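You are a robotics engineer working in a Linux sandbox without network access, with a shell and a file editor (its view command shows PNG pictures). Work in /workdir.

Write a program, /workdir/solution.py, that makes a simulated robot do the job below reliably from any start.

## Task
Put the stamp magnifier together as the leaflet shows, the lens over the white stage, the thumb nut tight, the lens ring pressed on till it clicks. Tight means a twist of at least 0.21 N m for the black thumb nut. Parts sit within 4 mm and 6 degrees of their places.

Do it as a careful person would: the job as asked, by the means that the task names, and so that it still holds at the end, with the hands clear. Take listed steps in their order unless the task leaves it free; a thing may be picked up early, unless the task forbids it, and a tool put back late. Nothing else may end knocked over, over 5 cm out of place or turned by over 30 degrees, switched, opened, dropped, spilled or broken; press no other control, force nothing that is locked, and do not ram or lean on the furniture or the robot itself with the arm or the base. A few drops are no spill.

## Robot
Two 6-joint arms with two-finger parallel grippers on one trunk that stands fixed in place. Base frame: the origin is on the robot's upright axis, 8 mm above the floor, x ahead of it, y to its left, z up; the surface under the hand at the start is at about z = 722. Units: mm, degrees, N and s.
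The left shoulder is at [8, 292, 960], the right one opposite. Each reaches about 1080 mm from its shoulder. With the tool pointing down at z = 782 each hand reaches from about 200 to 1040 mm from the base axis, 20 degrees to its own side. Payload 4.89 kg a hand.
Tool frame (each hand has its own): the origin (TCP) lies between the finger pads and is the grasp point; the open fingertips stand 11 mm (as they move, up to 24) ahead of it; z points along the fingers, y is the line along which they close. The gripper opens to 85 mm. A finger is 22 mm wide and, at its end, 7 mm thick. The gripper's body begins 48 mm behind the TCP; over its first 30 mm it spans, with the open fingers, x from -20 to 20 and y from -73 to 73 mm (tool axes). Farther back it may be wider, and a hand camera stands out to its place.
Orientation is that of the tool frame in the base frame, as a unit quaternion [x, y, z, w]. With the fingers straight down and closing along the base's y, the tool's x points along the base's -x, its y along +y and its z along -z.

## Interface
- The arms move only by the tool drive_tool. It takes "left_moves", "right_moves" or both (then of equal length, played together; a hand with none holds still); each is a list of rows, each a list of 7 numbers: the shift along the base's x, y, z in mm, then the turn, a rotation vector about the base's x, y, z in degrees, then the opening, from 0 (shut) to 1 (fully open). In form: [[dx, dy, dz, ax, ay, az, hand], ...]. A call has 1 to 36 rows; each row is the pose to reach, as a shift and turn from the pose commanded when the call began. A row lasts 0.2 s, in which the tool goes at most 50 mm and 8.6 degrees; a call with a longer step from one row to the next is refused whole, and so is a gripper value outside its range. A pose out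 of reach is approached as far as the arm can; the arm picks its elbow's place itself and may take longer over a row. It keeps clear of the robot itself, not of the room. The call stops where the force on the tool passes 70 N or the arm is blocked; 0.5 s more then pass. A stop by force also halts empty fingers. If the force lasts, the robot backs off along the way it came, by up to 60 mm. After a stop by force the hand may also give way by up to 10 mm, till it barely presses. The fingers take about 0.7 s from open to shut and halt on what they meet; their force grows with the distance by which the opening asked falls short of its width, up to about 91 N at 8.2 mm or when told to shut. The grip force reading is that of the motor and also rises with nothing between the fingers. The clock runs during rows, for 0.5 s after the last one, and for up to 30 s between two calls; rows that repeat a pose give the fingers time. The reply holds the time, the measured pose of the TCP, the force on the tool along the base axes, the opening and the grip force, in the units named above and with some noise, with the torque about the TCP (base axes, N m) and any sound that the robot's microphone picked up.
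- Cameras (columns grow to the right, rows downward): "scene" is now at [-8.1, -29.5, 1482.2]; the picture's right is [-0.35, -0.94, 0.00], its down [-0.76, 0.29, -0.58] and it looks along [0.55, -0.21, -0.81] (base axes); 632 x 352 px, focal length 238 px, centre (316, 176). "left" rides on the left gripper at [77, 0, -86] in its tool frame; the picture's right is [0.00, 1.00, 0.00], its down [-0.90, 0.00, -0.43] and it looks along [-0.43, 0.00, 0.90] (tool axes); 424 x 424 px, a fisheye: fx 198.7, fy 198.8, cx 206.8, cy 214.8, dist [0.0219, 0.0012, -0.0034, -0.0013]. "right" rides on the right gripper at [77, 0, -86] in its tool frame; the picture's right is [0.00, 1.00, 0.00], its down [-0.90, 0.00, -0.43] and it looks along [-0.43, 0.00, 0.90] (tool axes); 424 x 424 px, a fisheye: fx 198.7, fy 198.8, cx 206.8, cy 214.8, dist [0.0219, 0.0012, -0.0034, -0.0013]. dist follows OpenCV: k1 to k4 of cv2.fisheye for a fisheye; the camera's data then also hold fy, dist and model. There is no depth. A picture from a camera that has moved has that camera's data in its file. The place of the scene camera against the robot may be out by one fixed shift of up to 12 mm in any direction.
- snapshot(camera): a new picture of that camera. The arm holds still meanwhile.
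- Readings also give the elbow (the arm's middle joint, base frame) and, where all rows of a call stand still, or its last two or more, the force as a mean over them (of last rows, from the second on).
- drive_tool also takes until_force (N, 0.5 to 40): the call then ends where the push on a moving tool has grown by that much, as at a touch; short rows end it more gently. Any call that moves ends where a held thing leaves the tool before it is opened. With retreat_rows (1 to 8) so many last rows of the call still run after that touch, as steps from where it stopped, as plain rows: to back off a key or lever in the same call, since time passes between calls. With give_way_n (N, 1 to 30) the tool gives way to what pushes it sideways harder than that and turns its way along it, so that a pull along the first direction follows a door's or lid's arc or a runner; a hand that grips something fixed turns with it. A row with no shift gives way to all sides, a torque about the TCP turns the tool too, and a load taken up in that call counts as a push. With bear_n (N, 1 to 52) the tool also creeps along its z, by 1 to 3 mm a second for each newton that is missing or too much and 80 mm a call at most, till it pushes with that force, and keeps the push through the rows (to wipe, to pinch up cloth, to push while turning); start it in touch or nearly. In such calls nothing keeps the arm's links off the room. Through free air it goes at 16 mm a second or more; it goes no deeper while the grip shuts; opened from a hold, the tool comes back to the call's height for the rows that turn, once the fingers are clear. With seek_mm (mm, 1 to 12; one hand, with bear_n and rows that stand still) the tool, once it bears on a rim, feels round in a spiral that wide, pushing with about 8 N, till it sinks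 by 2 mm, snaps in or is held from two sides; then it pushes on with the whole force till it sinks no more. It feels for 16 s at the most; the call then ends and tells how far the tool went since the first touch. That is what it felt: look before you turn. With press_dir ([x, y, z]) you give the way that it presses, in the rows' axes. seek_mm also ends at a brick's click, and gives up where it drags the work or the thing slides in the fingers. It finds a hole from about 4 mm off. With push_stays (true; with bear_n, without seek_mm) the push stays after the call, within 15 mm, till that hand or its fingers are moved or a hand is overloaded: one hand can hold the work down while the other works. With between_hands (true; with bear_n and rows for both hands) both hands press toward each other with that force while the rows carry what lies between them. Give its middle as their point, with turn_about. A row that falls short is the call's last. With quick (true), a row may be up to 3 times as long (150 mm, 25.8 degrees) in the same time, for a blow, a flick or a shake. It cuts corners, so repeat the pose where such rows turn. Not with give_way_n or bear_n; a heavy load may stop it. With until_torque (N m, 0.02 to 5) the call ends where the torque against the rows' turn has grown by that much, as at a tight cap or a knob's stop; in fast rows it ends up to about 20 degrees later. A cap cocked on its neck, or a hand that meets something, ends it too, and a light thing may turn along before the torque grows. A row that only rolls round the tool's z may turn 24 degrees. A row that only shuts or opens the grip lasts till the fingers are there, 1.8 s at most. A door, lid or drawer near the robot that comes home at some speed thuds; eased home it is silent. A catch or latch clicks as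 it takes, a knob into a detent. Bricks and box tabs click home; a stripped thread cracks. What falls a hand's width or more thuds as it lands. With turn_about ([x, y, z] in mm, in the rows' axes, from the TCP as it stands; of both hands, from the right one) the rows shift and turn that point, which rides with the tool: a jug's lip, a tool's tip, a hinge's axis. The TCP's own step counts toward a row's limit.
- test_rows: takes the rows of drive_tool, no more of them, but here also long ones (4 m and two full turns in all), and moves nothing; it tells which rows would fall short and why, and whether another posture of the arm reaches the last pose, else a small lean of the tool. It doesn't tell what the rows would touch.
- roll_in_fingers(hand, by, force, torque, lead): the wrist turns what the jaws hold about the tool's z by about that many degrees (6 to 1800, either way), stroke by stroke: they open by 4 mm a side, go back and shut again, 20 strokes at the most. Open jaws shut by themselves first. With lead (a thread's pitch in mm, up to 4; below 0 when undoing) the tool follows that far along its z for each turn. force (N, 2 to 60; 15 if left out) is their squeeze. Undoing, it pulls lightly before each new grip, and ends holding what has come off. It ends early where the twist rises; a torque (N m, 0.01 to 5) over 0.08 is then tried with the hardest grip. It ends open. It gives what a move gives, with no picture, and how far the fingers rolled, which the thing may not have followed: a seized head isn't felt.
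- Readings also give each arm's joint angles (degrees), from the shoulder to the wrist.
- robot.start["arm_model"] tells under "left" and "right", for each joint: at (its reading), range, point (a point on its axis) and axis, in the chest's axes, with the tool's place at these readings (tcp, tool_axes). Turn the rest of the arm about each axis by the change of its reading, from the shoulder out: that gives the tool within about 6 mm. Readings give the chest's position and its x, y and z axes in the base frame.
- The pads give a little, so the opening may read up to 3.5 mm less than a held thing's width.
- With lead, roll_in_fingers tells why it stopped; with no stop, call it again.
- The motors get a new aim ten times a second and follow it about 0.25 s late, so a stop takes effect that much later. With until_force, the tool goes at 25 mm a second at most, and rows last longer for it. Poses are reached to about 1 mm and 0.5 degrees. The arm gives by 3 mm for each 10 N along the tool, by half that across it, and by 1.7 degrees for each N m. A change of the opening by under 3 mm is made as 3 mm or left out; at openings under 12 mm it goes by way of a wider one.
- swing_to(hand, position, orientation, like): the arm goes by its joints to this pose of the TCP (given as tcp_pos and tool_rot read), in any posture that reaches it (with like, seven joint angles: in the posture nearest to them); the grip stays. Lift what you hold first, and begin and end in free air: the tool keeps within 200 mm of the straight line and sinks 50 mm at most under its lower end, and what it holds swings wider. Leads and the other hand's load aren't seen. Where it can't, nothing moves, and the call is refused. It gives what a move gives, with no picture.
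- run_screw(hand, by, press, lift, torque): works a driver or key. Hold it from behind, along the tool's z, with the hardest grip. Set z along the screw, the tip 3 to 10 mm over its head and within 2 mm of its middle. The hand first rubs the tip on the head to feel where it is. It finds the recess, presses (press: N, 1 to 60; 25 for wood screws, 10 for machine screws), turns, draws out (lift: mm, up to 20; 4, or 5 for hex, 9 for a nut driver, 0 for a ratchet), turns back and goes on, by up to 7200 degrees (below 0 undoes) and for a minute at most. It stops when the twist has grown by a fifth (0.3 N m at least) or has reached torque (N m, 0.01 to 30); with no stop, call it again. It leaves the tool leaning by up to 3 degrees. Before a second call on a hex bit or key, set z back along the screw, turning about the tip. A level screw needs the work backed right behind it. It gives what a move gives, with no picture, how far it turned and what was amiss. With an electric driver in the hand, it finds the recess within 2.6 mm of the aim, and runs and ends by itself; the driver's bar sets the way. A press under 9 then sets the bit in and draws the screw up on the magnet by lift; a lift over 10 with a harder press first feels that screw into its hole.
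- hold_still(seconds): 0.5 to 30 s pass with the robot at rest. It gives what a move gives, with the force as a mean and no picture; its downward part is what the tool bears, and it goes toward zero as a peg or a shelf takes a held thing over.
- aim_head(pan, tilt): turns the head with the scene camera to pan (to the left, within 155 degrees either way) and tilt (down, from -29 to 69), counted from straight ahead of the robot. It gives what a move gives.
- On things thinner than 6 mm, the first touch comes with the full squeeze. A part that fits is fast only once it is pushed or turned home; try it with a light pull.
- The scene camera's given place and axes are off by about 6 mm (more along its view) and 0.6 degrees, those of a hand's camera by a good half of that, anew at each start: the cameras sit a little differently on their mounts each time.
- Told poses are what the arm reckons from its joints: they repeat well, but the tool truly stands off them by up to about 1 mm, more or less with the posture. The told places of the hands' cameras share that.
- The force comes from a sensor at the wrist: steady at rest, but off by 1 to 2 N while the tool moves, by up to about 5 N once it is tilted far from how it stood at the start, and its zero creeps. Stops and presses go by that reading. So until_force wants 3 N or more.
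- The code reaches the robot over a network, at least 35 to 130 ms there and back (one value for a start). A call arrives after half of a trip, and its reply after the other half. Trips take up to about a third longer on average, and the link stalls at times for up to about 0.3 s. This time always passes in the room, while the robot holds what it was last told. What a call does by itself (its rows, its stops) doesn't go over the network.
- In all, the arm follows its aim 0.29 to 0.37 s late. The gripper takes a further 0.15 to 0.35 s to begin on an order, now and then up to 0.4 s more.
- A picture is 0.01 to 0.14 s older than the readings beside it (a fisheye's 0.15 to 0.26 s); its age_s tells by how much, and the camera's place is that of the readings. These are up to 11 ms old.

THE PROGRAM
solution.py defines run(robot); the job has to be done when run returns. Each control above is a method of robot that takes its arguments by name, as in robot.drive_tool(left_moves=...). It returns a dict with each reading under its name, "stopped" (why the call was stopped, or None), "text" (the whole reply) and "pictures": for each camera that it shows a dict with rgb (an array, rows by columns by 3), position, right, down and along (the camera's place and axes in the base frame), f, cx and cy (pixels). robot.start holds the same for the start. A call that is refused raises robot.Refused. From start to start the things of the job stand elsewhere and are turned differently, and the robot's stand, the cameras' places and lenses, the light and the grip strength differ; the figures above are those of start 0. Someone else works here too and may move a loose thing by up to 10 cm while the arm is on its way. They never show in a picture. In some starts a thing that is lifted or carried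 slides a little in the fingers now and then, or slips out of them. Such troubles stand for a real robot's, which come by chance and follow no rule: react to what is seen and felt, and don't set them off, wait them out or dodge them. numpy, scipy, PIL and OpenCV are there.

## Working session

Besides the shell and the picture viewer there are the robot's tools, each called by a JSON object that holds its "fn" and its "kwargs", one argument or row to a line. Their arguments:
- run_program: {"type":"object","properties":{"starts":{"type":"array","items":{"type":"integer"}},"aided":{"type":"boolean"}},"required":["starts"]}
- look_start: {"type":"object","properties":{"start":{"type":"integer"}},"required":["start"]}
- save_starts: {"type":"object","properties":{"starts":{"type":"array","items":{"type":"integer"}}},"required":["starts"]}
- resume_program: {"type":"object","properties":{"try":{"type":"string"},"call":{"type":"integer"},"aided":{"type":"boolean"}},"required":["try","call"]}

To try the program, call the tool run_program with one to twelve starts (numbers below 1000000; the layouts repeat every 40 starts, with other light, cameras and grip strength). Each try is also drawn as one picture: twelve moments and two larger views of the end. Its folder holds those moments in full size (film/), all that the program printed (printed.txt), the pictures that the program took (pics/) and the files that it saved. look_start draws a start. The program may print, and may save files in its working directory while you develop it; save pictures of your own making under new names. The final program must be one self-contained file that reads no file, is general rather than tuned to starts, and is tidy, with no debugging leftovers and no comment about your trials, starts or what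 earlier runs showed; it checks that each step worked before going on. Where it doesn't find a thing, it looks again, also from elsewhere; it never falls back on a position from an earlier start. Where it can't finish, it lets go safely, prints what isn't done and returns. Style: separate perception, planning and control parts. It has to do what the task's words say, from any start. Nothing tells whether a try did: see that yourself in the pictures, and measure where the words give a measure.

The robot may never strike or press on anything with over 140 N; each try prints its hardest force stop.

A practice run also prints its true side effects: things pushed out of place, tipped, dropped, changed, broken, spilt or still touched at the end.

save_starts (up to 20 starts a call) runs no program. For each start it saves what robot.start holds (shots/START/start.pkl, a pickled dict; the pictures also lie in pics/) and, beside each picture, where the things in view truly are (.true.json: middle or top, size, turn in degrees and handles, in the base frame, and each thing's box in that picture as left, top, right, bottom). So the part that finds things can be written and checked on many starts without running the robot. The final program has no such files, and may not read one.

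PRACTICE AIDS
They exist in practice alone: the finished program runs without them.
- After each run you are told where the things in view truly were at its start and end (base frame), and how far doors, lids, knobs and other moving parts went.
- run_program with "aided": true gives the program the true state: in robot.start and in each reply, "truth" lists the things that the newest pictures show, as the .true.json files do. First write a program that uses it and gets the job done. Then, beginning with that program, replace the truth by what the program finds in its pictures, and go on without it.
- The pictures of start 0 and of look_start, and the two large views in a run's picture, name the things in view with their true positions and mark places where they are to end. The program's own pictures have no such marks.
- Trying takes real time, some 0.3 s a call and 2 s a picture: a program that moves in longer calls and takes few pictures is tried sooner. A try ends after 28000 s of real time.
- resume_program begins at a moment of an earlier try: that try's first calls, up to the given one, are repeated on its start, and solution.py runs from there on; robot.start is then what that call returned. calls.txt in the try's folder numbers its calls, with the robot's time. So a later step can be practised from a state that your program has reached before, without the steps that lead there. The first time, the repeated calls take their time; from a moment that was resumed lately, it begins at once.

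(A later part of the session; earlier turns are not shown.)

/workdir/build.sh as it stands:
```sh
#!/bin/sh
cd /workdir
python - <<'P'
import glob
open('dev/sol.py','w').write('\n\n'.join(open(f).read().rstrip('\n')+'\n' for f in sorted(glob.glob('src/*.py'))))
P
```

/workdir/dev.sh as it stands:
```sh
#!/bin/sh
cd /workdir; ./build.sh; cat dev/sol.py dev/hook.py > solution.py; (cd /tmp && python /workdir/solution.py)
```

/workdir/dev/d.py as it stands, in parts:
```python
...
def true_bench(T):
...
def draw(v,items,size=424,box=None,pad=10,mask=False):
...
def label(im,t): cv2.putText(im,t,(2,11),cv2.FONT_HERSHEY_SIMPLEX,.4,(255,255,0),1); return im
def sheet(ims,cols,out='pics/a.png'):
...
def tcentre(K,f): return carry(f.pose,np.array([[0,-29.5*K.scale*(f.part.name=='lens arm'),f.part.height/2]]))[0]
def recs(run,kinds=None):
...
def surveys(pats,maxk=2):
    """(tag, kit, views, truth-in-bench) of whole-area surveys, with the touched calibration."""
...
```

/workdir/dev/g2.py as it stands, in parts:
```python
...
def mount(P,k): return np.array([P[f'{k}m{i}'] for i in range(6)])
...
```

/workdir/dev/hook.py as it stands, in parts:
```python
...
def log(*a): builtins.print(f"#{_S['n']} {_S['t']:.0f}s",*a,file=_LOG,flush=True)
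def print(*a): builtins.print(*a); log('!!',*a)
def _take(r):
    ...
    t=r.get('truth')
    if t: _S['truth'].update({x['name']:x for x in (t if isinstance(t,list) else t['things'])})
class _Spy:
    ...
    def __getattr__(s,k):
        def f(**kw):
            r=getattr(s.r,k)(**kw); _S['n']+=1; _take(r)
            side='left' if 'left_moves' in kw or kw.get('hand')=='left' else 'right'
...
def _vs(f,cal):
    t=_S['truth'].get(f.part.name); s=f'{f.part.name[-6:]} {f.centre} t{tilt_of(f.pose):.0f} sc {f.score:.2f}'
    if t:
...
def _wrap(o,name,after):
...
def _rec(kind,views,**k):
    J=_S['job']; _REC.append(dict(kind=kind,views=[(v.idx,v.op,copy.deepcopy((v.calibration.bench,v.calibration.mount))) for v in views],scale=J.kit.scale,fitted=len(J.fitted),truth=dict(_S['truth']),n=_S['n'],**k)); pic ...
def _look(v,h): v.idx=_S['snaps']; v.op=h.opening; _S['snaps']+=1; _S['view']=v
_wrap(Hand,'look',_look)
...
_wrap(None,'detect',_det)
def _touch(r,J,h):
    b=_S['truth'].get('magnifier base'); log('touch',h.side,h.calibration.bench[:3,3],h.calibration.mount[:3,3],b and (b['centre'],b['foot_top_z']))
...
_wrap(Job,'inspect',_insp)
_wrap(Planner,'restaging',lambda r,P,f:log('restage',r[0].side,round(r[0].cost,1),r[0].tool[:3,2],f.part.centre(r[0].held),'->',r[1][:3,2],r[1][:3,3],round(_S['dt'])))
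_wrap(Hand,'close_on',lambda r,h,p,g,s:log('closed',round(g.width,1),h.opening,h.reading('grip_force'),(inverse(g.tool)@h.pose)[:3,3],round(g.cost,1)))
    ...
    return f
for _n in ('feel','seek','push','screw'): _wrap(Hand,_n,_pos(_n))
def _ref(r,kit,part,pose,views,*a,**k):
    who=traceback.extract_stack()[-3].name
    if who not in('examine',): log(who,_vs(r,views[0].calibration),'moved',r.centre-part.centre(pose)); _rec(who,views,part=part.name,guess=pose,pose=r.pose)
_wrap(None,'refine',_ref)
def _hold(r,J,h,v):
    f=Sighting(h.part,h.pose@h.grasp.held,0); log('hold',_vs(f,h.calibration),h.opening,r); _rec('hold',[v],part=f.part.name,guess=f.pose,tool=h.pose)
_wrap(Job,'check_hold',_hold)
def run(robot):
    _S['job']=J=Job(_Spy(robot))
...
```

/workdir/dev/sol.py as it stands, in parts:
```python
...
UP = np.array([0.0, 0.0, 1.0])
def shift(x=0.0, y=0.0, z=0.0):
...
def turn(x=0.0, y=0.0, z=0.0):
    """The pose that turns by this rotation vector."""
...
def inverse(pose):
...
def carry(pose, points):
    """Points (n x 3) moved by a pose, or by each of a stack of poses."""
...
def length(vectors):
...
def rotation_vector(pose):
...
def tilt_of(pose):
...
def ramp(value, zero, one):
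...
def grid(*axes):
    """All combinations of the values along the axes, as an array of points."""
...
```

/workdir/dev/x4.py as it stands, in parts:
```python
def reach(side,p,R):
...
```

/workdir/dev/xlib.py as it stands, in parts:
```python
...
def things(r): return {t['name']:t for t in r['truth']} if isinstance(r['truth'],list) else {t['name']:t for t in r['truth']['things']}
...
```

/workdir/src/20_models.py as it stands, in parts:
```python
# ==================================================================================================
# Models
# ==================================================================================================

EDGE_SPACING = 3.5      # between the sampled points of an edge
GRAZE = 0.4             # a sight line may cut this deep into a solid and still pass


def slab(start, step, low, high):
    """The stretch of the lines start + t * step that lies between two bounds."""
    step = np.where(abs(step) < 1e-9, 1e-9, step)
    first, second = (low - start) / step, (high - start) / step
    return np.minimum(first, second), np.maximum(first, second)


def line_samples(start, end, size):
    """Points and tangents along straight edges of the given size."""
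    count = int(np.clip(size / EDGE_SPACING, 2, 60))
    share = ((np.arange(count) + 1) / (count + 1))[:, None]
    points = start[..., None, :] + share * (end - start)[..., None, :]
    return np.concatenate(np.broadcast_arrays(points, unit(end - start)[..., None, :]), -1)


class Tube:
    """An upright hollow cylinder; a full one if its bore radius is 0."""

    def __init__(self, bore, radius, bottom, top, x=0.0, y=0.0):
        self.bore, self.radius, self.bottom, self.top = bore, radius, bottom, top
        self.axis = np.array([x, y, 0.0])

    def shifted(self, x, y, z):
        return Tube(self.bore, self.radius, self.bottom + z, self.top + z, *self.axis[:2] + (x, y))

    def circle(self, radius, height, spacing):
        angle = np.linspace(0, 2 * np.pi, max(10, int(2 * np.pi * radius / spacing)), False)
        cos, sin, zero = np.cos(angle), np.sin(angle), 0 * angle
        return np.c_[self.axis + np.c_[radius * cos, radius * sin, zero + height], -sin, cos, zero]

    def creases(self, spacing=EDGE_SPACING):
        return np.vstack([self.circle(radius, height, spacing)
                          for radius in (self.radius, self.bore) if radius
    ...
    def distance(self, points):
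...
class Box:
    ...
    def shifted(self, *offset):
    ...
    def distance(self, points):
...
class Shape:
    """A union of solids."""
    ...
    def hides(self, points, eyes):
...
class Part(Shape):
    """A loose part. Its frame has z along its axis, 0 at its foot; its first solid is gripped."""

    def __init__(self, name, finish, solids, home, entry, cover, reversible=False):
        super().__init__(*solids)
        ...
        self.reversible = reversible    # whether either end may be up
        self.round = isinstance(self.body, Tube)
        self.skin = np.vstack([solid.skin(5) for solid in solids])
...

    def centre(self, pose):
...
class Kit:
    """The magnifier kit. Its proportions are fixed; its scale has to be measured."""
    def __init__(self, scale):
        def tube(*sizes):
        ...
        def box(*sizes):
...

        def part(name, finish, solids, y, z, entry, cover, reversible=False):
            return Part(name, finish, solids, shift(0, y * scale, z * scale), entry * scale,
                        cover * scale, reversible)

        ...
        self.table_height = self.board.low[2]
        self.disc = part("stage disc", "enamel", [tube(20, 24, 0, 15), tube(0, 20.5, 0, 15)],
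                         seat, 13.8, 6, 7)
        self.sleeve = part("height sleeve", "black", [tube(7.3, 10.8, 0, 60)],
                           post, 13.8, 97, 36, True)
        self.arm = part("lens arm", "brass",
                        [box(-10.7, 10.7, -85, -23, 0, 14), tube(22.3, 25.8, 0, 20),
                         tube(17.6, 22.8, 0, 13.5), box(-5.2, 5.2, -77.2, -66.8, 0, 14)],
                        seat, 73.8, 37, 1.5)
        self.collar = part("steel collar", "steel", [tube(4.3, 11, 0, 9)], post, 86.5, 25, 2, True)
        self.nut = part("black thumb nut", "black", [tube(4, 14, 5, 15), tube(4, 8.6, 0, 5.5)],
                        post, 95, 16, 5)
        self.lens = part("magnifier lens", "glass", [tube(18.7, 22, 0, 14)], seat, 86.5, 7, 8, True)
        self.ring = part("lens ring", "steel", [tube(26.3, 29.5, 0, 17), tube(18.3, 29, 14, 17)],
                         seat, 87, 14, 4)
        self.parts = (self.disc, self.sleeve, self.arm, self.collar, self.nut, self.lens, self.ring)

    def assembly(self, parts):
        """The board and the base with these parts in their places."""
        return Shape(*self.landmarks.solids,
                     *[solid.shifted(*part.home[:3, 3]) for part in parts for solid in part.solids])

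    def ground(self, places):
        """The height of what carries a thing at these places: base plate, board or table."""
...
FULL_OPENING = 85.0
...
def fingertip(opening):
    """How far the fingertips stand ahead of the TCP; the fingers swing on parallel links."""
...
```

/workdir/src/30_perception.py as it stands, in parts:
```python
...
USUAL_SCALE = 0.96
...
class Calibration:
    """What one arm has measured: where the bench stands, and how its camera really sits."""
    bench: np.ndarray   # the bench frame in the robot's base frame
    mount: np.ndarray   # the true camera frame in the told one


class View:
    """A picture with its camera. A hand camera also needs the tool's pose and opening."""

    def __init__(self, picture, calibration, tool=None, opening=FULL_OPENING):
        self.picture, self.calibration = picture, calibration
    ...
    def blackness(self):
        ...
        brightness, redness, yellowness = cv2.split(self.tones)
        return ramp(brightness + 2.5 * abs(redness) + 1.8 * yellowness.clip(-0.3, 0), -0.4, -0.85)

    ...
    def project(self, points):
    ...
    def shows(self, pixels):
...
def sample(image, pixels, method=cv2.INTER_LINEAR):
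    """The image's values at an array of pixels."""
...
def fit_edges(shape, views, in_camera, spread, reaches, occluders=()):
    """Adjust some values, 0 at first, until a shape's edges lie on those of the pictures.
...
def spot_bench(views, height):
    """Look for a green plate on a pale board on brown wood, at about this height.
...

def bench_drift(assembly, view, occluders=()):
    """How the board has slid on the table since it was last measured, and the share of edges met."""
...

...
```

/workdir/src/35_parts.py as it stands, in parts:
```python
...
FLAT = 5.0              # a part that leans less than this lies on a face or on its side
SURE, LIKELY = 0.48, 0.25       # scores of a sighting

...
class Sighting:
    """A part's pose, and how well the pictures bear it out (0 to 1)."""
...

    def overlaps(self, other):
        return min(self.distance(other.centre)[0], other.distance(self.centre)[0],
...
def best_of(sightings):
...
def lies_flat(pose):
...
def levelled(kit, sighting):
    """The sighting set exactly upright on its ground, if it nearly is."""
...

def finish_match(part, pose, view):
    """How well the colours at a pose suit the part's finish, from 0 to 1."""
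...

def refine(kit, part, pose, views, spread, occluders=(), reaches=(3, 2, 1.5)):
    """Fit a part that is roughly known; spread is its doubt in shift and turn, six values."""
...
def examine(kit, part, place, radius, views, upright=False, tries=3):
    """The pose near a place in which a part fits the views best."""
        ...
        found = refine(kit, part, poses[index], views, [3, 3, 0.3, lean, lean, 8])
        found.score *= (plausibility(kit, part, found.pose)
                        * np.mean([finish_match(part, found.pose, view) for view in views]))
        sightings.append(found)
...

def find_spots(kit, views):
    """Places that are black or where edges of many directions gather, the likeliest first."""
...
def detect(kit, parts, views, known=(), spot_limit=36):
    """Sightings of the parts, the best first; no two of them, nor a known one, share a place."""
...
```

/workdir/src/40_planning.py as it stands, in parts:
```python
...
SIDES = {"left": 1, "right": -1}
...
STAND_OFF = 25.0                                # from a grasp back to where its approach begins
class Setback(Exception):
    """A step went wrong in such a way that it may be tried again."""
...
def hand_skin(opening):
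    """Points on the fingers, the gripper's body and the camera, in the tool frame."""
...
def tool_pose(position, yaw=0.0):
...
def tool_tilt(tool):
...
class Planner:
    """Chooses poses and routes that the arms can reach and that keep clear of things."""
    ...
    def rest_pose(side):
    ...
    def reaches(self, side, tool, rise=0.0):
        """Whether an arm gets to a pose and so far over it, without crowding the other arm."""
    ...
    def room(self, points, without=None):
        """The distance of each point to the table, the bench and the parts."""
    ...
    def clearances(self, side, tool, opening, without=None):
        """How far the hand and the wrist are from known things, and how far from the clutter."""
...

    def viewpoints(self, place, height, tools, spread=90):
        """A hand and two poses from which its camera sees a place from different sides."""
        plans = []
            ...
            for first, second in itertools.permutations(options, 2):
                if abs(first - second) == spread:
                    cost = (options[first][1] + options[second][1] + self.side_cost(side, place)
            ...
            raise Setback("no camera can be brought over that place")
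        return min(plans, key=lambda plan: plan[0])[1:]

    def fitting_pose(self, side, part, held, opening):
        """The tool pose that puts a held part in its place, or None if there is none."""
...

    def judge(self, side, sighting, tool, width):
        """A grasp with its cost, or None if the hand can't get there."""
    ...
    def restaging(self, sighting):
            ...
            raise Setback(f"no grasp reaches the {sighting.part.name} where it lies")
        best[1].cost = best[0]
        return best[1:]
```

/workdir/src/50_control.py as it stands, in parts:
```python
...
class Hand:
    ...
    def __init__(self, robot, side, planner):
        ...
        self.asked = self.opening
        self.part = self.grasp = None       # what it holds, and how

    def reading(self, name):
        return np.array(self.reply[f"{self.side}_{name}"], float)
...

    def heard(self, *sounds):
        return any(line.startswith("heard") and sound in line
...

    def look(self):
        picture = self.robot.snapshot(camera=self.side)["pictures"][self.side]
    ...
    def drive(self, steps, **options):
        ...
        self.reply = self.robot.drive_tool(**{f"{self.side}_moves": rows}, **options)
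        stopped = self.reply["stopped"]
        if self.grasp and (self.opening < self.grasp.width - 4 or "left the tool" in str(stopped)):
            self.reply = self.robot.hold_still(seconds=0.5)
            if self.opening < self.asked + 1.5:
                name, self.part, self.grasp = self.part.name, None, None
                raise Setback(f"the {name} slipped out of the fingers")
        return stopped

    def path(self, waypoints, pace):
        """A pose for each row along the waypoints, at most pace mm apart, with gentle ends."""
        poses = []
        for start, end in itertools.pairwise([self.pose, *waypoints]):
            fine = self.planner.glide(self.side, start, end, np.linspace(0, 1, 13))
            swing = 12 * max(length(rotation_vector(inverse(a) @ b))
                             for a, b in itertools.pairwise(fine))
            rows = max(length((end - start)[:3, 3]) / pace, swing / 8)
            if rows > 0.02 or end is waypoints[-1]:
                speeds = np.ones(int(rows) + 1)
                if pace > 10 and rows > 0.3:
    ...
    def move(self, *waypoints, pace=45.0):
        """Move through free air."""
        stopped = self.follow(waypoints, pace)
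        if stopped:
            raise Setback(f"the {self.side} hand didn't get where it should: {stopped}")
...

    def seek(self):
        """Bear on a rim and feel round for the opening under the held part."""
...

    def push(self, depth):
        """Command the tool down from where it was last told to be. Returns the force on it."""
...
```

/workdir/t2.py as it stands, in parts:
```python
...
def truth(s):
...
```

```bash
cd /workdir && python - <<'P'
import re
def sub(f,a,b):
    s=open(f).read(); assert a in s,(f,a); open(f,'w').write(s.replace(a,b))
def between(f,a,b,new):
    s=open(f).read(); i=s.index(a); j=s.index(b,i) if b else len(s); open(f,'w').write(s[:i]+new+s[j:])
f='src/30_perception.py'
sub(f,'-0.4, -0.85)','-0.3, -0.75)')
between(f,'def bench_drift',None,'''def bench_drift(assembly, views):
    """How the board has slid on the table since it was measured, and the share of edges met."""
    def drift(values):
        return shift(*values[:2]) @ turn(z=values[2])

    fits = [fit_edges(assembly, views, lambda view, values: inverse(view.pose) @ drift(values),
                      [8, 8, 3], (20, 12, 8, 5, 3, 2, 1.5)[first:]) for first in (0, 2, 4)]
    values, share = max(fits, key=lambda fit: fit[1])
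    return drift(values), share
''')
f='src/35_parts.py'
between(f,'def finish_match','def refine','''def finish_match(part, pose, views):
    """How well the colours at a pose suit the part's finish, from 0 to 1."""
    def tones(view):
        eye = (inverse(pose) @ view.pose)[:3, 3]
        from_above = eye[2] > part.height / 2
        face = grid([-1, 0, 1], [-1, 0, 1], [0]).reshape(-1, 3) * part.radius / 3
        found = []
        for points in (part.skin, face + part.height * from_above * UP):
            pixels = view.project(carry(pose, points))
            shown = view.shows(pixels) & ~part.hull.hides(points, eye)
            found.append(sample(view.tones, pixels)[shown if shown.any() else ~shown])
        return (np.percentile(found[0][:, 0], 20), *np.median(found[0][:, 1:], 0),
                np.median(found[1][:, 0]))

    darkest, redness, yellowness, face = np.mean([tones(view) for view in views], 0)
    grey = ramp(abs(redness), 0.35, 0.18) * ramp(yellowness, 0.45, 0.2)
    dark = grey * ramp(darkest, -0.25, -0.65)
    white_up = ramp(face, -0.35, 0) if tilt_of(pose) < 65 else 0.8
    return {"black": dark,
            "glass": dark * (1 - 0.7 * ramp(face, -0.2, 0.15)),
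            "enamel": grey * ramp(darkest, -0.1, -0.5) * white_up,
            "steel": ramp(max(2 * abs(redness), yellowness), 0.6, 0.35) * ramp(darkest, 0.1, -0.2),
            "brass": ramp(yellowness, 0.05, 0.2)}[part.finish]


def plausibility(kit, part, pose):
    """Less than 1 for a pose that is unusual, cuts into the bench or leans on nothing."""
    skin = carry(pose, part.skin)
    gaps = kit.bench.distance(skin)
    propped = gaps[skin[:, 2] > skin[:, 2].min() + 4].min() < 2.5
    if tilt_of(pose) < FLAT or part.finish == "black" and lies_flat(pose):
        usual = 1.0
    else:
        usual = 0.95 if propped else 0.85 if lies_flat(pose) else 0.75
    return usual * (0.5 + 0.5 * ramp(gaps.min(), -6, -2)) * ramp(part.centre(pose)[0], 260, 190)


''')
sub(f,'''        found.score *= (plausibility(kit, part, found.pose)
                        * np.mean([finish_match(part, found.pose, view) for view in views]))''','''        found.score *= plausibility(kit, part, found.pose) * finish_match(part, found.pose, views)''')
sub(f,'''def find_spots(''','''def examine_home(kit, part, views):
    """The pose in its place, or perched over that, in which a part fits the views best."""
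    others = [(other, other.home) for other in kit.parts[:kit.parts.index(part)]]
    sightings = [refine(kit, part, shift(z=rise) @ part.home, views, [1.5, 1.5, 1.5, 4, 4, 4],
                        others) for rise in np.arange(0, part.entry + 3, 3)]
    for sighting in sightings:
        sighting.score *= 1 if sighting.at_home() else 0.8
    return best_of(sightings)


def examine_hold(part, held, tool, view):
    """A held part's pose in the tool frame as a picture shows it, and the share of edges met."""
    pivot = shift(z=18)

    def moved(values):
        return pivot @ shift(*values[:3]) @ turn(y=values[3]) @ inverse(pivot) @ held

    camera = inverse(view.pose) @ tool
    fits = [fit_edges(part, [view], lambda _, values: camera @ moved(values), [3, 0.5, 3, 5],
                      (8, 5, 3, 2, 1.5)[first:]) for first in (0, 2)]
    values, share = max(fits, key=lambda fit: fit[1])
    return moved(values), share


def find_spots(''')
sub(f,'''    def overlaps(self, other):''','''    def at_home(self):
        """Whether the part is in its place, or as far over it as it stays till it is driven home."""
        offset = self.centre - self.part.centre(self.part.home)
        turned = tilt_of(self.pose) if self.part.round else length(rotation_vector(self.pose))
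        return length(offset[:2]) < 3 and -3 < offset[2] < 3 + self.part.run and turned < 7

    def overlaps(self, other):''')
sub(f,'SURE, LIKELY = 0.48, 0.25','SURE, LIKELY = 0.42, 0.24')
f='src/20_models.py'
sub(f,'''    def __init__(self, name, finish, solids, home, entry, cover, reversible=False):''','''    def __init__(self, name, finish, solids, home, entry, cover, reversible=False, run=0.0):''')
sub(f,'''        self.round = isinstance''','''        self.run = run                  # how far over its home it stays till it is screwed down
        self.round = isinstance''')
sub(f,'''        def part(name, finish, solids, y, z, entry, cover, reversible=False):
            return Part(name, finish, solids, shift(0, y * scale, z * scale), entry * scale,
                        cover * scale, reversible)''','''        def part(name, finish, solids, y, z, entry, cover, **traits):
            return Part(name, finish, solids, shift(0, y * scale, z * scale), entry * scale,
                        cover * scale, **traits)''')
between(f,'        self.disc = part(','        self.parts =','''        self.disc = part("stage disc", "enamel", [tube(20, 24, 0, 15), tube(0, 20.5, 0, 15)],
                         seat, 13.8, entry=6, cover=7)
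        self.sleeve = part("height sleeve", "black", [tube(7.3, 10.8, 0, 60)],
                           post, 13.8, entry=97, cover=36, reversible=True)
        self.arm = part("lens arm", "brass",
                        [box(-10.7, 10.7, -85, -23, 0, 14), tube(22.3, 25.8, 0, 20),
                         tube(17.6, 22.8, 0, 13.5), box(-5.2, 5.2, -77.2, -66.8, 0, 14)],
                        seat, 73.8, entry=37, cover=1.5)
        self.collar = part("steel collar", "steel", [tube(4.3, 11, 0, 9)],
                           post, 86.5, entry=25, cover=2, reversible=True)
        self.nut = part("black thumb nut", "black", [tube(4, 14, 5, 15), tube(4, 8.6, 0, 5.5)],
                        post, 95, entry=16, cover=5, run=6)
        self.lens = part("magnifier lens", "glass", [tube(18.7, 22, 0, 14)],
                         seat, 86.5, entry=7, cover=8, reversible=True)
        self.ring = part("lens ring", "steel", [tube(26.3, 29.5, 0, 17), tube(18.3, 29, 14, 17)],
                         seat, 87, entry=14, cover=4)
''')
sub(f,'''    def assembly(self, parts):
        """The board and the base with these parts in their places."""
        return Shape(*self.landmarks.solids,
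                     *[solid.shifted(*part.home[:3, 3]) for part in parts for solid in part.solids])''','''    def assembly(self, parts):
        """The board and the base with these parts in their places."""
        return Shape(*self.landmarks.solids, *[solid.shifted(*part.home[:3, 3])
                                               for part in parts for solid in part.solids])''')
f='src/40_planning.py'
sub(f,'''    def viewpoints(self, place, height, tools, spread=90):
        """A hand and two poses from which its camera sees a place from different sides."""''','''    def viewpoints(self, place, height, tools, choice=0):
        """A hand and two poses from which its camera sees a place from different sides.

        Choice 0 gives the handiest pair, higher ones give others.
        """''')
sub(f,'== spread:','== 90:')
sub(f,'''        return min(plans, key=lambda plan: plan[0])[1:]''','''        return sorted(plans, key=lambda plan: plan[0])[2 * choice % min(len(plans), 7)][1:]''')
sub(f,'''    def fitting_pose(''','''    def probing_pose(self, side, opening):
        """A tool pose with the fingertips on the empty base plate."""
        for (x, y), yaw in itertools.product([(0, 32), (-38, 66 * SIDES[side])], (-90, 90, 0)):
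            tool = tool_pose((x * self.kit.scale, y * self.kit.scale,
                              self.kit.disc.home[2, 3] + fingertip(opening)), yaw)
            skin = carry(tool, hand_skin(opening))
            if self.reaches(side, tool, 90) and self.room(skin[skin[:, 2] > 18]).min() > 2:
                return tool
        raise Setback(f"the {side} hand doesn't reach the base")

    def fitting_pose(''')
sub(f,'''        best[1].cost = best[0]
''','')
sub(f,'''    def judge(''','''    def pressing_pose(self, side, opening):
        """A tool pose with both fingertips on the lens ring, or None if there is none."""
        ring = self.kit.ring
        tools = (ring.home @ tool_pose((0, 0, ring.height + fingertip(opening)), yaw)
                 for yaw in (-90, -60, -30, 0))
        return next((tool for tool in tools if self.reaches(side, tool, 10)), None)

    def judge(''')
f='src/50_control.py'
sub(f,'''        self.part = self.grasp = None       # what it holds, and how
''','''        self.part = self.grasp = None       # what it holds, and how
        self.clicks = 0                     # heard while it moved
''')
between(f,'    def heard(','    def look(','')
between(f,'        stopped = self.reply["stopped"]\n        if self.grasp','    def path(','''        stopped = self.reply["stopped"]
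        self.clicks += any(line.startswith("heard") and ("snap" in line or "click" in line)
                           for line in self.reply["text"].splitlines())
        if self.grasp and (self.opening < self.grasp.width - 4 or "left the tool" in str(stopped)):
            self.check_grip()
        return stopped

    def check_grip(self):
        """If the fingers close further, the part is gone: it is then expected on the ground below."""
        self.reply = self.robot.hold_still(seconds=0.5)
        if self.opening < self.asked + 1.5:
            part, place = self.part, self.part.centre(self.pose @ self.grasp.held)
            self.part = self.grasp = None
            self.planner.things[part] = Sighting(
                part, shift(*place[:2], self.planner.kit.ground(place)), 0.0)
            raise Setback(f"the {part.name} slipped out of the fingers")

''')
sub(f,'''        stopped = self.follow(waypoints, pace)
        if stopped:''','''        stopped = self.follow(waypoints, pace)
        if stopped:''')
between(f,'    def seek(','    def push(','''    def bear(self):
        """Sink till the held part rests on something."""
        self.drive(np.zeros((2, 6)), bear_n=TOUCH + 1)

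    def seek(self, radius):
        """Bear on a rim and feel round for the opening under the held part."""
        self.drive(np.zeros((2, 6)), bear_n=8, seek_mm=radius)

''')
open('src/60_job.py','w').write('''# ==================================================================================================
# The job
# ==================================================================================================

BOARD_HEIGHT_GUESS = 744.0      # over the robot's base; the search for the board begins here
NUT_TORQUE, NUT_LEAD = 0.32, 1.25
RING_FORCE = 63.0
ATTEMPTS = 10                   # at each step

# Where a hand takes pictures from: x, y toward its own side, z and yaw.
SIDE_STATIONS = [(85, 330, 185, 0), (-10, 250, 175, 0), (95, 150, 175, 0)]
BASE_STATIONS = [(0, 0, 150, -90), (60, 0, 150, 0), (0, 0, 150, 90)]
SEARCH_STATIONS = [(85, 330, 170, 0), (-70, 330, 170, 0), (-90, 140, 170, 0), (0, 170, 170, 0),
                   (95, 170, 170, 0), (70, 30, 170, 0)]


class Job:
    def __init__(self, robot):
        self.robot = robot
        self.planner = Planner(Kit(USUAL_SCALE),
                               {side: Calibration(np.eye(4), np.eye(4)) for side in SIDES})
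        self.hands = {side: Hand(robot, side, self.planner) for side in SIDES}
        self.active = self.hands["left"]    # the hand that isn't parked
        self.things = self.planner.things
        self.fitted = []
        self.retries = 0                    # of the present step
        self.troubles = Setback, robot.Refused

    @property
    def kit(self):
        return self.planner.kit

    @property
    def loose(self):
        return [part for part in self.kit.parts if part not in self.fitted]

    def use(self, side):
        """The hand of this side, once the other is out of its way."""
        for hand in self.hands.values():
            if hand.side != side:
                self.park(hand)
        self.active = self.hands[side]
        return self.active

    def use_first(self, plan):
        """A hand for which plan(side) gives a tool pose, the active one if it can, and that pose."""
        for side in sorted(SIDES, key=lambda side: side != self.active.side):
            tool = plan(side)
            if tool is not None:
                return self.use(side), tool
        raise Setback("no hand reaches the magnifier")

    def park(self, hand):
        rest = self.planner.rest_pose(hand.side)
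        if length((hand.pose - rest)[:3, 3]) > 25:
            hand.travel(rest)

    # ---- Finding things --------------------------------------------------------------------------

    def find_bench(self):
        """Get a first idea of where the board lies."""
        if self.retries:
            self.robot.aim_head(pan=(0, 20, -20)[self.retries % 3], tilt=50)
        unknown = Calibration(np.eye(4), np.eye(4))
        views = [View(self.robot.snapshot(camera="scene")["pictures"]["scene"], unknown)]
        views += [hand.look() for hand in self.hands.values()]
        bench = spot_bench(views, BOARD_HEIGHT_GUESS)
        for hand in self.hands.values():
            hand.calibration.bench, hand.calibration.mount = bench, np.eye(4)

    def views_from(self, hand, stations):
        """Pictures from those of the stations that a hand reaches."""
        sign, views = SIDES[hand.side], []
        hand.asked = FULL_OPENING
        for x, y, z, yaw in stations:
            yaw += (0, 25, -25)[self.retries % 3]
            poses = (tool_pose((x - back, sign * y, z), sign * yaw) for back in range(0, 121, 20))
            pose = next((pose for pose in poses if self.planner.reaches(hand.side, pose, 10)), None)
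            if pose is not None:
                hand.travel(pose)
                views.append(hand.look())
        return views

    def measure_bench(self, hand):
        """Measure the bench, the kit's scale and the camera's mount. Returns the views taken."""
        fit = functools.partial(calibrate, hand.calibration)
        views = self.views_from(hand, SIDE_STATIONS)
        scale, _ = fit(views, self.kit.scale, (16, 12, 8, 5), (10, 10, 2), size=0.03)
        views += self.views_from(hand, BASE_STATIONS)
        scale, _ = fit(views, scale, (12, 8, 5), (5, 5, 1), (2, 0.1), 0.02)
        scale, share = fit(views, scale, (5, 4, 3, 2, 1.5), (5, 5, 1), (3, 0.4), 0.02)
        if share < SURE:
            raise Setback("the board and the base aren't where they seemed to be")
        self.planner.kit = Kit(scale)
        return views

    def touch_base(self, hand, view):
        """Find the base plate's height under the fingertips, which pictures alone leave open."""
        hand.asked = 12
        tool = self.planner.probing_pose(hand.side, hand.asked)
        hand.travel(shift(z=20) @ tool)
        if not hand.feel(shift(z=-14) @ tool):
            raise Setback("the fingers don't meet the base")
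        hand.rise(2.5)
        hand.feel(shift(z=-6) @ hand.pose, pace=0.7)
        hand.calibration.lift(hand.pose[2, 3] - tool[2, 3], view)
        hand.move(shift(z=115) @ tool)

    def survey(self):
        """Measure the bench with each hand and find the parts."""
        self.find_bench()
        views, scales = [], []
        for side in SIDES:
            views += self.measure_bench(self.use(side))
            self.touch_base(self.active, views[-1])
            scales.append(self.kit.scale)
        self.planner.kit = Kit(np.mean(scales))
        self.note(detect(self.kit, self.loose, views))

    def follow_bench(self, views):
        """Allow for the board having slid on the table."""
        drift, share = bench_drift(self.kit.assembly(self.fitted), views)
        if share < LIKELY:
            raise Setback("the base isn't seen where it was")
        for hand in self.hands.values():
            hand.calibration.bench = hand.calibration.bench @ drift

    def note(self, sightings):
        """Keep the best sighting of each part, unless a far better one is known."""
        for part in self.loose:
            new = best_of(sighting for sighting in sightings if sighting.part is part)
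            if new and (part not in self.things or new.score > 0.8 * self.things[part].score):
                self.things[part] = new

    def look_at(self, place, height, sides=SIDES):
        """Two pictures of a place from different directions."""
        tools = {side: self.hands[side].pose for side in sides}
        side, poses = self.planner.viewpoints(place, height, tools, self.retries)
        hand, views = self.use(side), []
        hand.asked = FULL_OPENING
        for pose in poses:
            hand.travel(pose)
            views.append(hand.look())
        return views

    def candidates(self, part):
        """Where a part may be: where it was, then round that place, then anywhere in reach."""
        def seen_in(views):
            found = detect(self.kit, self.loose, views, [self.things[each] for each in self.fitted])
            self.note([sighting for sighting in found if sighting.part is not part])
            return [sighting for sighting in found if sighting.part is part]

        last = self.things.get(part)
        if last and last.score:
            yield last
        if last:
            yield from seen_in(self.look_at(last.centre * [1, 1, 0], 150))[:2]
        yield from seen_in([view for side in SIDES
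                            for view in self.views_from(self.use(side), SEARCH_STATIONS)])[:4]

    def inspect(self, guess):
        """Look closely where a part should be. Returns a sighting, or None if it isn't there."""
        part = guess.part
        self.things[part] = guess
        views = self.look_at(guess.centre, 45)
        del self.things[part]
        found = best_of([examine(self.kit, other, guess.centre, 14, views, other is not part, 4)
                         for other in self.loose])
        return levelled(self.kit, found) if found.part is part and found.score > LIKELY else None

    def locate(self, part):
        """Find a loose part, wherever it has got to."""
        best = None
        for found in filter(None, map(self.inspect, self.candidates(part))):
            confirmed = best and length(found.centre - best.centre) < 3
            best = best_of([found, best or found])
            if found.score > SURE or confirmed and best.score > (SURE + LIKELY) / 2:
                break
        if not best:
            raise Setback(f"the {part.name} is nowhere to be seen")
        self.things[part] = best
        return best

    def inspect_home(self, part):
        """Look at a part's place on the magnifier. Returns a sighting, or None if it is empty."""
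        views = self.look_at(part.centre(part.home), 50, [self.active.side])
        self.follow_bench(views)
        found = examine_home(self.kit, part, views)
        return found if found.score > LIKELY else None

    # ---- Handling the parts ----------------------------------------------------------------------

    def pick(self, sighting, grasp):
        """Take a part, if a last picture shows it still there."""
        part, hand = sighting.part, self.use(grasp.side)
        hand.asked = max(grasp.opening, min(hand.asked, grasp.width + 30))
        before = grasp.tool @ shift(z=-STAND_OFF)
        hand.travel(before)
        last = refine(self.kit, part, sighting.pose, [hand.look()], [2, 2, 0.2, 0.2, 0.2, 1])
        if last.score < 0.4 * sighting.score or length(last.centre - sighting.centre) > 3.5:
            raise Setback(f"the {part.name} is no longer where it was seen")
        hand.asked = grasp.opening
        hand.move(before)
        hand.feel(grasp.tool, pace=5.0, force=7.0)
        if length((hand.pose - grasp.tool)[:3, 3]) > 2.5:
            raise Setback(f"the fingers met something on their way to the {part.name}")
        hand.settle(grasp.tool)
        hand.close_on(part, grasp, 9 if part is self.kit.arm else 7)
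        grasp.held[[0, 2], 3] = (inverse(hand.pose) @ sighting.pose)[[0, 2], 3]
        offset = (sighting.pose - part.home)[:3, 3]
        hand.rise(15 + (max(0, part.entry - offset[2]) if sighting.over_home() else 0))
        return hand

    def put_down(self, hand, tool):
        part, held = hand.part, hand.grasp.held
        hand.travel(shift(z=14) @ tool)
        hand.feel(shift(z=-3) @ tool)
        self.things[part] = Sighting(part, hand.pose @ held, LIKELY)
        hand.let_go()
        hand.move(hand.pose @ shift(z=-STAND_OFF), pace=15.0)

    def fetch(self, part, sighting=None):
        """Get a part into a hand the right way up, putting it down in between where needed."""
        for _ in range(5):
            sighting = sighting or self.locate(part)
            tools = {side: hand.pose for side, hand in self.hands.items()}
            grasp = (self.planner.direct_grasp(sighting, {self.active.side: self.active.pose})
                     or self.planner.direct_grasp(sighting, tools))
            if grasp:
                return self.pick(sighting, grasp)
            grasp, tool = self.planner.restaging(sighting)
            self.put_down(self.pick(sighting, grasp), tool)
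            sighting = None
        raise Setback(f"the {part.name} doesn't come to lie the right way up")

    def check_hold(self, hand):
        """See that the held part hasn't slid far in the fingers."""
        part, held = hand.part, hand.grasp.held
        seen, _ = examine_hold(part, held, hand.pose, hand.look())
        slide = length(part.centre(seen) - part.centre(held))
        if slide > 6 or length(rotation_vector(inverse(held) @ seen)) > 12:
            raise Setback(f"the {part.name} has slid in the fingers")

    def insert(self, hand):
        """Lower the held part into its place, feeling for the opening if it lands on a rim."""
        part, grasp = hand.part, hand.grasp
        goal = self.planner.fitting_pose(hand.side, part, grasp.held, grasp.width + 14)

        def gap():
            return hand.pose[2, 3] - goal[2, 3]

        hand.travel(shift(z=part.entry + 14) @ goal)
        self.check_hold(hand)
        hand.settle(shift(z=part.entry + 5) @ goal)
        hand.feel(shift(z=-3) @ goal, pace=4.0)
        slack = part.run + min(5.5, 0.72 * part.entry)
        for _ in range(3):
            if gap() > part.run + 1.5:
                hand.bear()
            if gap() < slack:
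                return
            before = gap()
            hand.seek(4 if before > part.entry - 4 else 2)
            if gap() > before - 2:
                break
        if gap() > slack:
            hand.rise(part.entry + 14 - gap())
            raise Setback(f"the {part.name} doesn't go into its place")

    # ---- The steps -------------------------------------------------------------------------------

    def place(self, part):
        """Put a part in its place and see that it sits there."""
        found = self.inspect_home(part) if self.retries else None
        if not (found and found.at_home()):
            hand = self.fetch(part, found)
            self.insert(hand)
            self.things[part] = Sighting(part, hand.pose @ hand.grasp.held, 0.0)
            hand.let_go()
            hand.rise(35)
            found = self.inspect_home(part)
        if not (found and found.at_home()):
            raise Setback(f"the {part.name} isn't seen in its place")
        self.things[part] = found
        self.fitted.append(part)

    def tighten(self):
        """Run the nut down, and see that it stands the torque and sits on the collar."""
        nut = self.kit.nut
        width, grips = self.planner.upright_grips(nut)
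        hand, tool = self.use_first(
            lambda side: self.planner.fitting_pose(side, nut, inverse(grips[0]), width + 14))
        grip = shift(*self.things[nut].centre - nut.centre(nut.home)) @ tool
        hand.asked = width + 14
        hand.travel(shift(z=20) @ grip)
        if hand.feel(grip, pace=5.0, force=7.0):
            raise Setback("the fingers met something on their way to the thumb nut")
        hand.settle(grip)
        stood = 0
        for _ in range(8):
            stood = stood + 1 if hand.screw(60 if stood else 1800, NUT_TORQUE, NUT_LEAD) else 0
            if stood == 2 or hand.pose[2, 3] < tool[2, 3] - 4:
                break
        hand.rise(35)
        found = self.inspect_home(nut)
        self.things[nut] = found or self.things[nut]
        if stood < 2 or not found or found.pose[2, 3] > nut.home[2, 3] + 2.5:
            raise Setback("the thumb nut doesn't come tight on the collar")

    def press(self):
        """Press the ring with both fingertips till it clicks, and see that it sits on the cup."""
        ring = self.kit.ring
        opening = 2 * ring.solids[1].bore
        hand, tool = self.use_first(lambda side: self.planner.pressing_pose(side, opening))
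        hand.asked = opening
        hand.travel(shift(z=10) @ tool)
        hand.settle(shift(z=10) @ tool)
        if not hand.feel(shift(z=-5) @ tool, pace=2.0):
            raise Setback("the fingers don't meet the lens ring")
        zero, force, depth = hand.reading("force")[2], 0.0, 0.0
        while not self.clicked() and force < RING_FORCE - 3 and depth < 30:
            step = min(0.22 * (RING_FORCE - force), 6.0)
            force, depth = hand.push(step) - zero, depth + step
            if hand.reply["stopped"]:
                break
        hand.push(-depth - 5)
        hand.set_opening(FULL_OPENING)
        hand.rise(25)
        if not self.clicked():
            raise Setback("the lens ring doesn't click")
        found = self.inspect_home(ring)
        if not (found and found.at_home()):
            raise Setback("the lens ring isn't seen on the cup")

    def clicked(self):
        return any(hand.clicks for hand in self.hands.values())

    def recover(self):
        """Get the working hand empty and into free air; what it holds goes back where it lay."""
        hand = self.active
        try:
            if self.planner.clearances(hand.side, hand.pose, hand.opening)[0] < 10:
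                hand.follow([hand.pose @ shift(z=-STAND_OFF)], 15.0)
            if hand.grasp:
                self.put_down(hand, hand.grasp.tool)
        except self.troubles as trouble:
            print(f"Setback: {trouble}")

    def attempt(self, step, *arguments):
        for self.retries in range(ATTEMPTS):
            try:
                return step(*arguments)
            except self.troubles as trouble:
                print(f"Setback: {trouble}")
                self.recover()
                if self.active.grasp or self.retries == ATTEMPTS - 1:
                    raise

    def run(self):
        undone = ["tighten the thumb nut", "press the lens ring on"]
        try:
            self.attempt(self.survey)
            for part in self.kit.parts:
                for hand in self.hands.values():
                    hand.clicks = 0
                self.attempt(self.place, part)
                if part in (self.kit.nut, self.kit.ring):
                    self.attempt(self.tighten if part is self.kit.nut else self.press)
                    undone.pop(0)
            print("The magnifier is assembled: the nut is tight and the ring has clicked.")
        except self.troubles:
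            print("Not done:", ", ".join([f"fit the {part.name}" for part in self.loose] + undone))
        for hand in self.hands.values():
            self.park(hand)


def run(robot):
    Job(robot).run()
''')
sub('src/30_perception.py','''    mount: np.ndarray   # the true camera frame in the told one
''','''    mount: np.ndarray   # the true camera frame in the told one

    def lift(self, height, view):
        """Raise the bench, and with it the camera as it stood for this view."""
        self.bench = shift(z=height) @ self.bench
        self.mount = inverse(view.told) @ shift(z=height) @ view.told @ self.mount
''')
sub('src/35_parts.py','''    def at_home(self):''','''    def over_home(self):
        """Whether the part is in its place or perched on what should take it."""
        offset = (self.pose - self.part.home)[:3, 3]
        return offset[2] > -3 and length(offset[:2]) < 25

    def at_home(self):''')

# ---- hook
f='dev/hook.py'
between(f,'def _touch(','_wrap(Planner','''def _touch(r,J,h,v):
    b=_S['truth'].get('magnifier base'); log('touch',h.side,h.calibration.bench[:3,3],h.calibration.mount[:3,3],b and (b['centre'],b['foot_top_z']))
_wrap(Job,'touch_base',_touch)
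_wrap(Job,'look_at',lambda r,*a:_S.update(views=r))
def _insp(r,J,g,*a):
    c=J.active.calibration; log('inspect',J.active.side,_vs(r,c) if r else 'NONE at '+_vs(g,c)); _rec('inspect',_S['views'],part=g.part.name,guess=g.pose,pose=r and r.pose)
_wrap(Job,'inspect',_insp)
_wrap(None,'bench_drift',lambda r,*a:_S.update(drift=f'drift {r[0][:2,3]} {rotation_vector(r[0])[2]:.1f} {r[1]:.2f}'))
def _home(r,K,p,V):
    log('home',_vs(r,V[0].calibration).replace(str(r.centre),str(r.centre-p.centre(p.home))),r.at_home(),_S['drift']); _rec('home',V,part=p.name,pose=r.pose)
_wrap(None,'examine_home',_home)
''')
sub(f,"('feel','seek','push','screw')","('feel','bear','seek','push','screw')")
sub(f,"if who not in('examine',)","if who=='pick'")
between(f,'def _hold(','def run(','''def _hold(r,p,held,tool,v):
    f=Sighting(p,tool@held,r[1]); log('hold',_vs(f,v.calibration).replace(str(f.centre),''),'seen',p.centre(r[0])-p.centre(held),round(rotation_vector(r[0]@inverse(held))[1],1)); _rec('hold',[v],part=p.name,guess=f.pose,tool=tool)
_wrap(None,'examine_hold',_hold)
_CMD={}; _ERR=open('err.txt','w')
def _drive(r,h,steps,**k):
    c=_CMD.get(h.side)
    if c is None or r or k.get('bear_n'): _CMD[h.side]=h.told_pose[:3,3]
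    else: _CMD[h.side]=c=c+np.array(steps[-1][:3]); builtins.print(_S['n'],SIDES[h.side],len(steps),*np.round(steps[-1],2),*(h.told_pose[:3,3]-c).round(2),file=_ERR,flush=True)
    t=h.grasp and _S['truth'].get(h.part.name)
    if t and h.part.name in _S.get('fresh',()):
        q=carry(inverse(h.told_pose),np.array([t['centre']]))[0]
        if _S.get('g') is h.grasp and (length(q-_S['q'])>1.6 or tool_tilt(h.grasp.tool)<2 and abs(t['tilt']-_S['tl'])>2.5): log('SLID',h.part.name[-6:],q-_S['q'],t['tilt'],h.opening); _S['g']=None
        if _S.get('g') is not h.grasp: _S.update(g=h.grasp,q=q,tl=t['tilt'])
_wrap(Hand,'drive',_drive)
''')
sub(f,"    if t: _S['truth'].update({x['name']:x for x in (t if isinstance(t,list) else t['things'])})","    _S['fresh']=new={x['name']:x for x in (t if isinstance(t,list) else t['things'])} if t else {}\n    _S['truth'].update(new)")
sub(f,"r=getattr(s.r,k)(**kw); _S['n']+=1;","r=getattr(s.r,k)(**kw); _S['n']+=1; _S['snaps']+=k=='snapshot';")
sub(f,"v.idx=_S['snaps']; v.op=h.opening; _S['snaps']+=1;","v.idx=_S['snaps']-1; v.op=h.opening;")
P
cat > dev/ed.py <<'P'
def sub(f,a,b):
    s=open(f).read(); assert a in s,(f,a); open(f,'w').write(s.replace(a,b))
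def between(f,a,b,new):
    s=open(f).read(); i=s.index(a); j=s.index(b,i) if b else len(s); open(f,'w').write(s[:i]+new+s[j:])
P
./dev.sh; cat > dev/t_det.py <<'P'
from d import *
from multiprocessing import Pool
S=list(surveys(sys.argv[2:],int(sys.argv[1])))
def job(i):
    cv2.setNumThreads(1)
    tag,K,nf,V,T=S[i]; V=V(); parts=K.parts[nf:]; t=time.process_time()
    R=detect(K,parts,V,[Sighting(p,p.home,1) for p in K.parts[:nf]]); out=[]; good=[]
    for p in parts:
        m=[f for f in R if f.part is p and length((tcentre(K,f)-T[p.name][0])[:2])<10]; good+=m
        out.append((f'{m[0].score:.2f}'+('' if abs((tilt_of(m[0].pose)-T[p.name][1]+90)%180-90 if p.reversible else tilt_of(m[0].pose)-T[p.name][1])<15 else '?') if m else '----'+p.name[-4:]))
    bad=[f for f in R if not any(f is g for g in good)][:2]
    return f'{tag} {time.process_time()-t:.0f}s '+' '.join(out)+' | '+' '.join(f'{f.part.name[-4:]} {f.score:.2f} {f.centre[:2].round()}' for f in bad)
if __name__=='__main__':
    with Pool(2) as p:
        for l in p.imap(job,range(len(S))): print(l,flush=True)
P
export OMP_NUM_THREADS=1 OPENBLAS_NUM_THREADS=1; python dev/t_det.py 1 '01[34]_*' '008_*'
cat > dev/t4.py <<'P'
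from d import *
for s in range(40):
    try: B=true_bench(truth(s))
    except Exception: continue
    P=Planner(Kit(.93),{x:Calibration(B,np.eye(4)) for x in SIDES})
    for side in SIDES:
        try:
            t=P.probing_pose(side,12)
            if t[0,3]: print(s,side,t[:3,3],end='; ')
        except Setback: print(s,side,'NONE',end='; ')
print()
# scores of a part that is not there yet
R={}
for run in sorted(glob.glob('runs/01[34]_*')):
    for r in recs(run,['sits']):
        K=r['K']; i=K.parts.index(r['P']); V=r['V']()
        for j in (i,i+1)[:7-i]:
            f=examine_home(K,K.parts[j],V); R.setdefault((K.parts[j].name[-6:],j==i),[]).append(f'{f.score:.2f}'+'H'*int(f.at_home()))
for k in sorted(R): print(k,*R[k])
P
python dev/t4.py
```

```text
013_start2:0 11s 0.71 0.62 0.53 0.62 0.70 0.54 0.46 | eeve 0.20 [ 105. -208.]
014_start11:0 12s 0.80 0.83 0.56 0.51 0.75 0.54 0.47 | eeve 0.20 [ 136. -195.] llar 0.13 [ -50. -311.]
014_start15:0 12s 0.80 0.63 0.52 0.56 0.56? 0.43 0.52 | eeve 0.20 [111. 151.] eeve 0.18 [204. -84.]
014_start24:0 11s 0.72 0.67 0.51 0.55 0.48? 0.59 0.53 | eeve 0.15 [ 138. -222.] eeve 0.15 [ 141. -244.]
014_start25:0 22s 0.68 0.66 0.57 0.56 0.39 0.56 0.52 | eeve 0.18 [119. -36.] llar 0.13 [-96. 267.]
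014_start34:0 27s 0.64 0.42? 0.52 0.59 0.41 0.56 0.46 | llar 0.17 [194. 136.] eeve 0.16 [94. 57.]
014_start8:0 20s 0.73 0.62 0.47 0.47 0.73 0.52 0.42 | llar 0.27 [196. 163.] llar 0.17 [-104.  200.]
008_start15 11s 0.83 0.63 0.54 0.54 0.45? 0.46 0.51 | eeve 0.17 [110. 150.] eeve 0.17 [204. -84.]
008_start25 20s 0.70 0.64 0.57 0.55 0.36 0.55 0.52 | eeve 0.24 [  8. 315.] eeve 0.16 [123. -46.]
008_start34 24s 0.63 0.41? 0.53 0.58 0.41 0.55 0.49 | llar 0.17 [194. 137.] eeve 0.14 [ 223. -208.]
008_start39 14s 0.69 0.76 0.49 0.60 0.52 0.61 0.51 | llar 0.16 [-62. 241.] eeve 0.15 [  35. -244.]
1 right [-35.34 -61.38  37.88]; 11 right [-35.34 -61.38  37.88]; 33 right [-35.34 -61.38  37.88]; 
('collar', False) 0.31H 0.26H 0.20H 0.19H 0.21H 0.16H
('collar', True) 0.42H 0.38H 0.41H 0.39H 0.33H 0.46H
('e disc', True) 0.71H 0.69H 0.66H 0.71H 0.73H 0.63H 0.68H
('mb nut', False) 0.10H 0.10H 0.15H 0.11H 0.09H 0.12H
('mb nut', True) 0.58H 0.58H 0.47H 0.61H 0.60H 0.06H
('ns arm', False) 0.09H 0.09 0.08H 0.10H 0.09H 0.10H
('ns arm', True) 0.61H 0.71H 0.58H 0.65H 0.68H 0.60H
('r lens', False) 0.36H 0.54H 0.06 0.63H 0.59H 0.06H
('r lens', True) 0.54H 0.19H 0.33H 0.48H 0.51H
('s ring', False) 0.21H 0.17H 0.20H 0.24H 0.18H
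('s ring', True) 0.52H 0.63H 0.55H 0.62H 0.56H 0.63H 0.55H 0.66H
('sleeve', False) 0.03 0.12 0.14 0.01H 0.02H 0.08 0.04
('sleeve', True) 0.62H 0.55H 0.39H 0.60H 0.53H 0.66H
```

```bash
cd /workdir && cat > dev/t5.py <<'P'
from d import *
ims=[]
for run in ['runs/014_start11','runs/014_start24','runs/014_start25']:
    R={r['part'][-4:]:r for r in recs(run,['sits'])}
    for a,n in ((' nut','lens'),('lens','lens'),(' arm','collar'),('llar','collar')):
        r=R[a]; K=r['K']; V=r['V'](); p=getattr(K,n); f=examine_home(K,p,V)
        ims.append(label(draw(V[0],[(p,f.pose)],200,'fit',16),f'{f.score:.2f} {(f.centre-p.centre(p.home)).round(1)}'))
sheet(ims,6)
P
python dev/t5.py
```

```text
(no output)
```

View /workdir/pics/a.png

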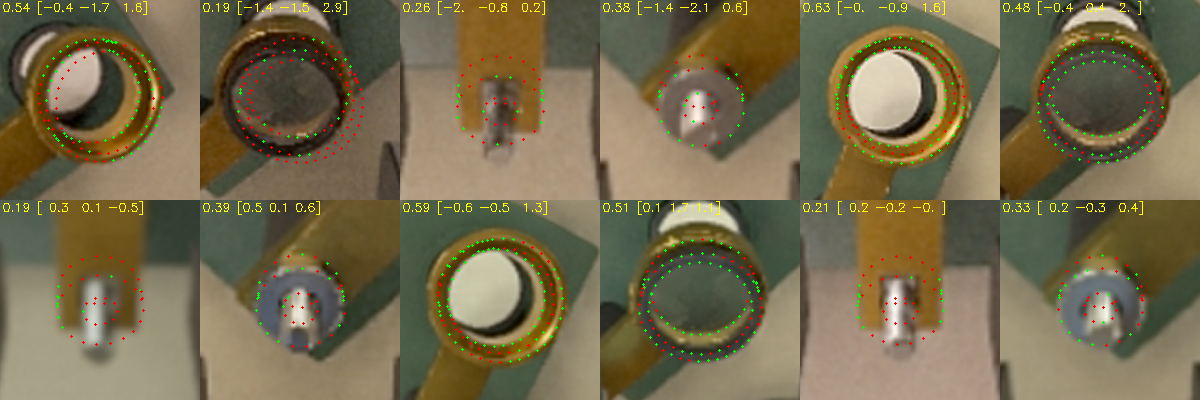

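```bash
cd /workdir && python - <<'P'
import sys; sys.path.insert(0,'dev')
from ed import *
sub('src/35_parts.py','''    for sighting in sightings:
        sighting.score *= 1 if sighting.at_home() else 0.8
''','''    top = part.skin[part.skin[:, 2] > part.height - 0.1] * [0.97, 0.97, 1]
    for sighting in sightings:
        sighting.score *= 1 if sighting.at_home() else 0.8
        if part.finish != "brass":      # the bare arm has edges like those of the collar and lens
            yellowness = [sample(view.tones, view.project(carry(sighting.pose, top)))[:, 2]
                          for view in views]
            sighting.score *= ramp(np.median(yellowness), 0.45, 0.25)
''')
P
./dev.sh; python dev/t4.py | tail -n +2
```

```text
('collar', False) 0.00H 0.19H 0.20H 0.19H 0.20H 0.16H
('collar', True) 0.42H 0.38H 0.41H 0.39H 0.33H 0.46H
('e disc', True) 0.71H 0.69H 0.66H 0.71H 0.73H 0.63H 0.68H
('mb nut', False) 0.10H 0.10H 0.15H 0.11H 0.09H 0.12H
('mb nut', True) 0.58H 0.58H 0.47H 0.61H 0.60H 0.06H
('ns arm', False) 0.09H 0.09 0.08H 0.10H 0.09H 0.10H
('ns arm', True) 0.61H 0.71H 0.58H 0.65H 0.68H 0.60H
('r lens', False) 0.36H 0.31 0.06 0.00H 0.00H 0.06H
('r lens', True) 0.54H 0.19H 0.33H 0.48H 0.51H
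('s ring', False) 0.21H 0.17H 0.20H 0.24H 0.18H
('s ring', True) 0.52H 0.63H 0.55H 0.62H 0.56H 0.63H 0.55H 0.66H
('sleeve', False) 0.03 0.12 0.14 0.01H 0.02H 0.08 0.04
('sleeve', True) 0.62H 0.55H 0.39H 0.60H 0.53H 0.66H
```

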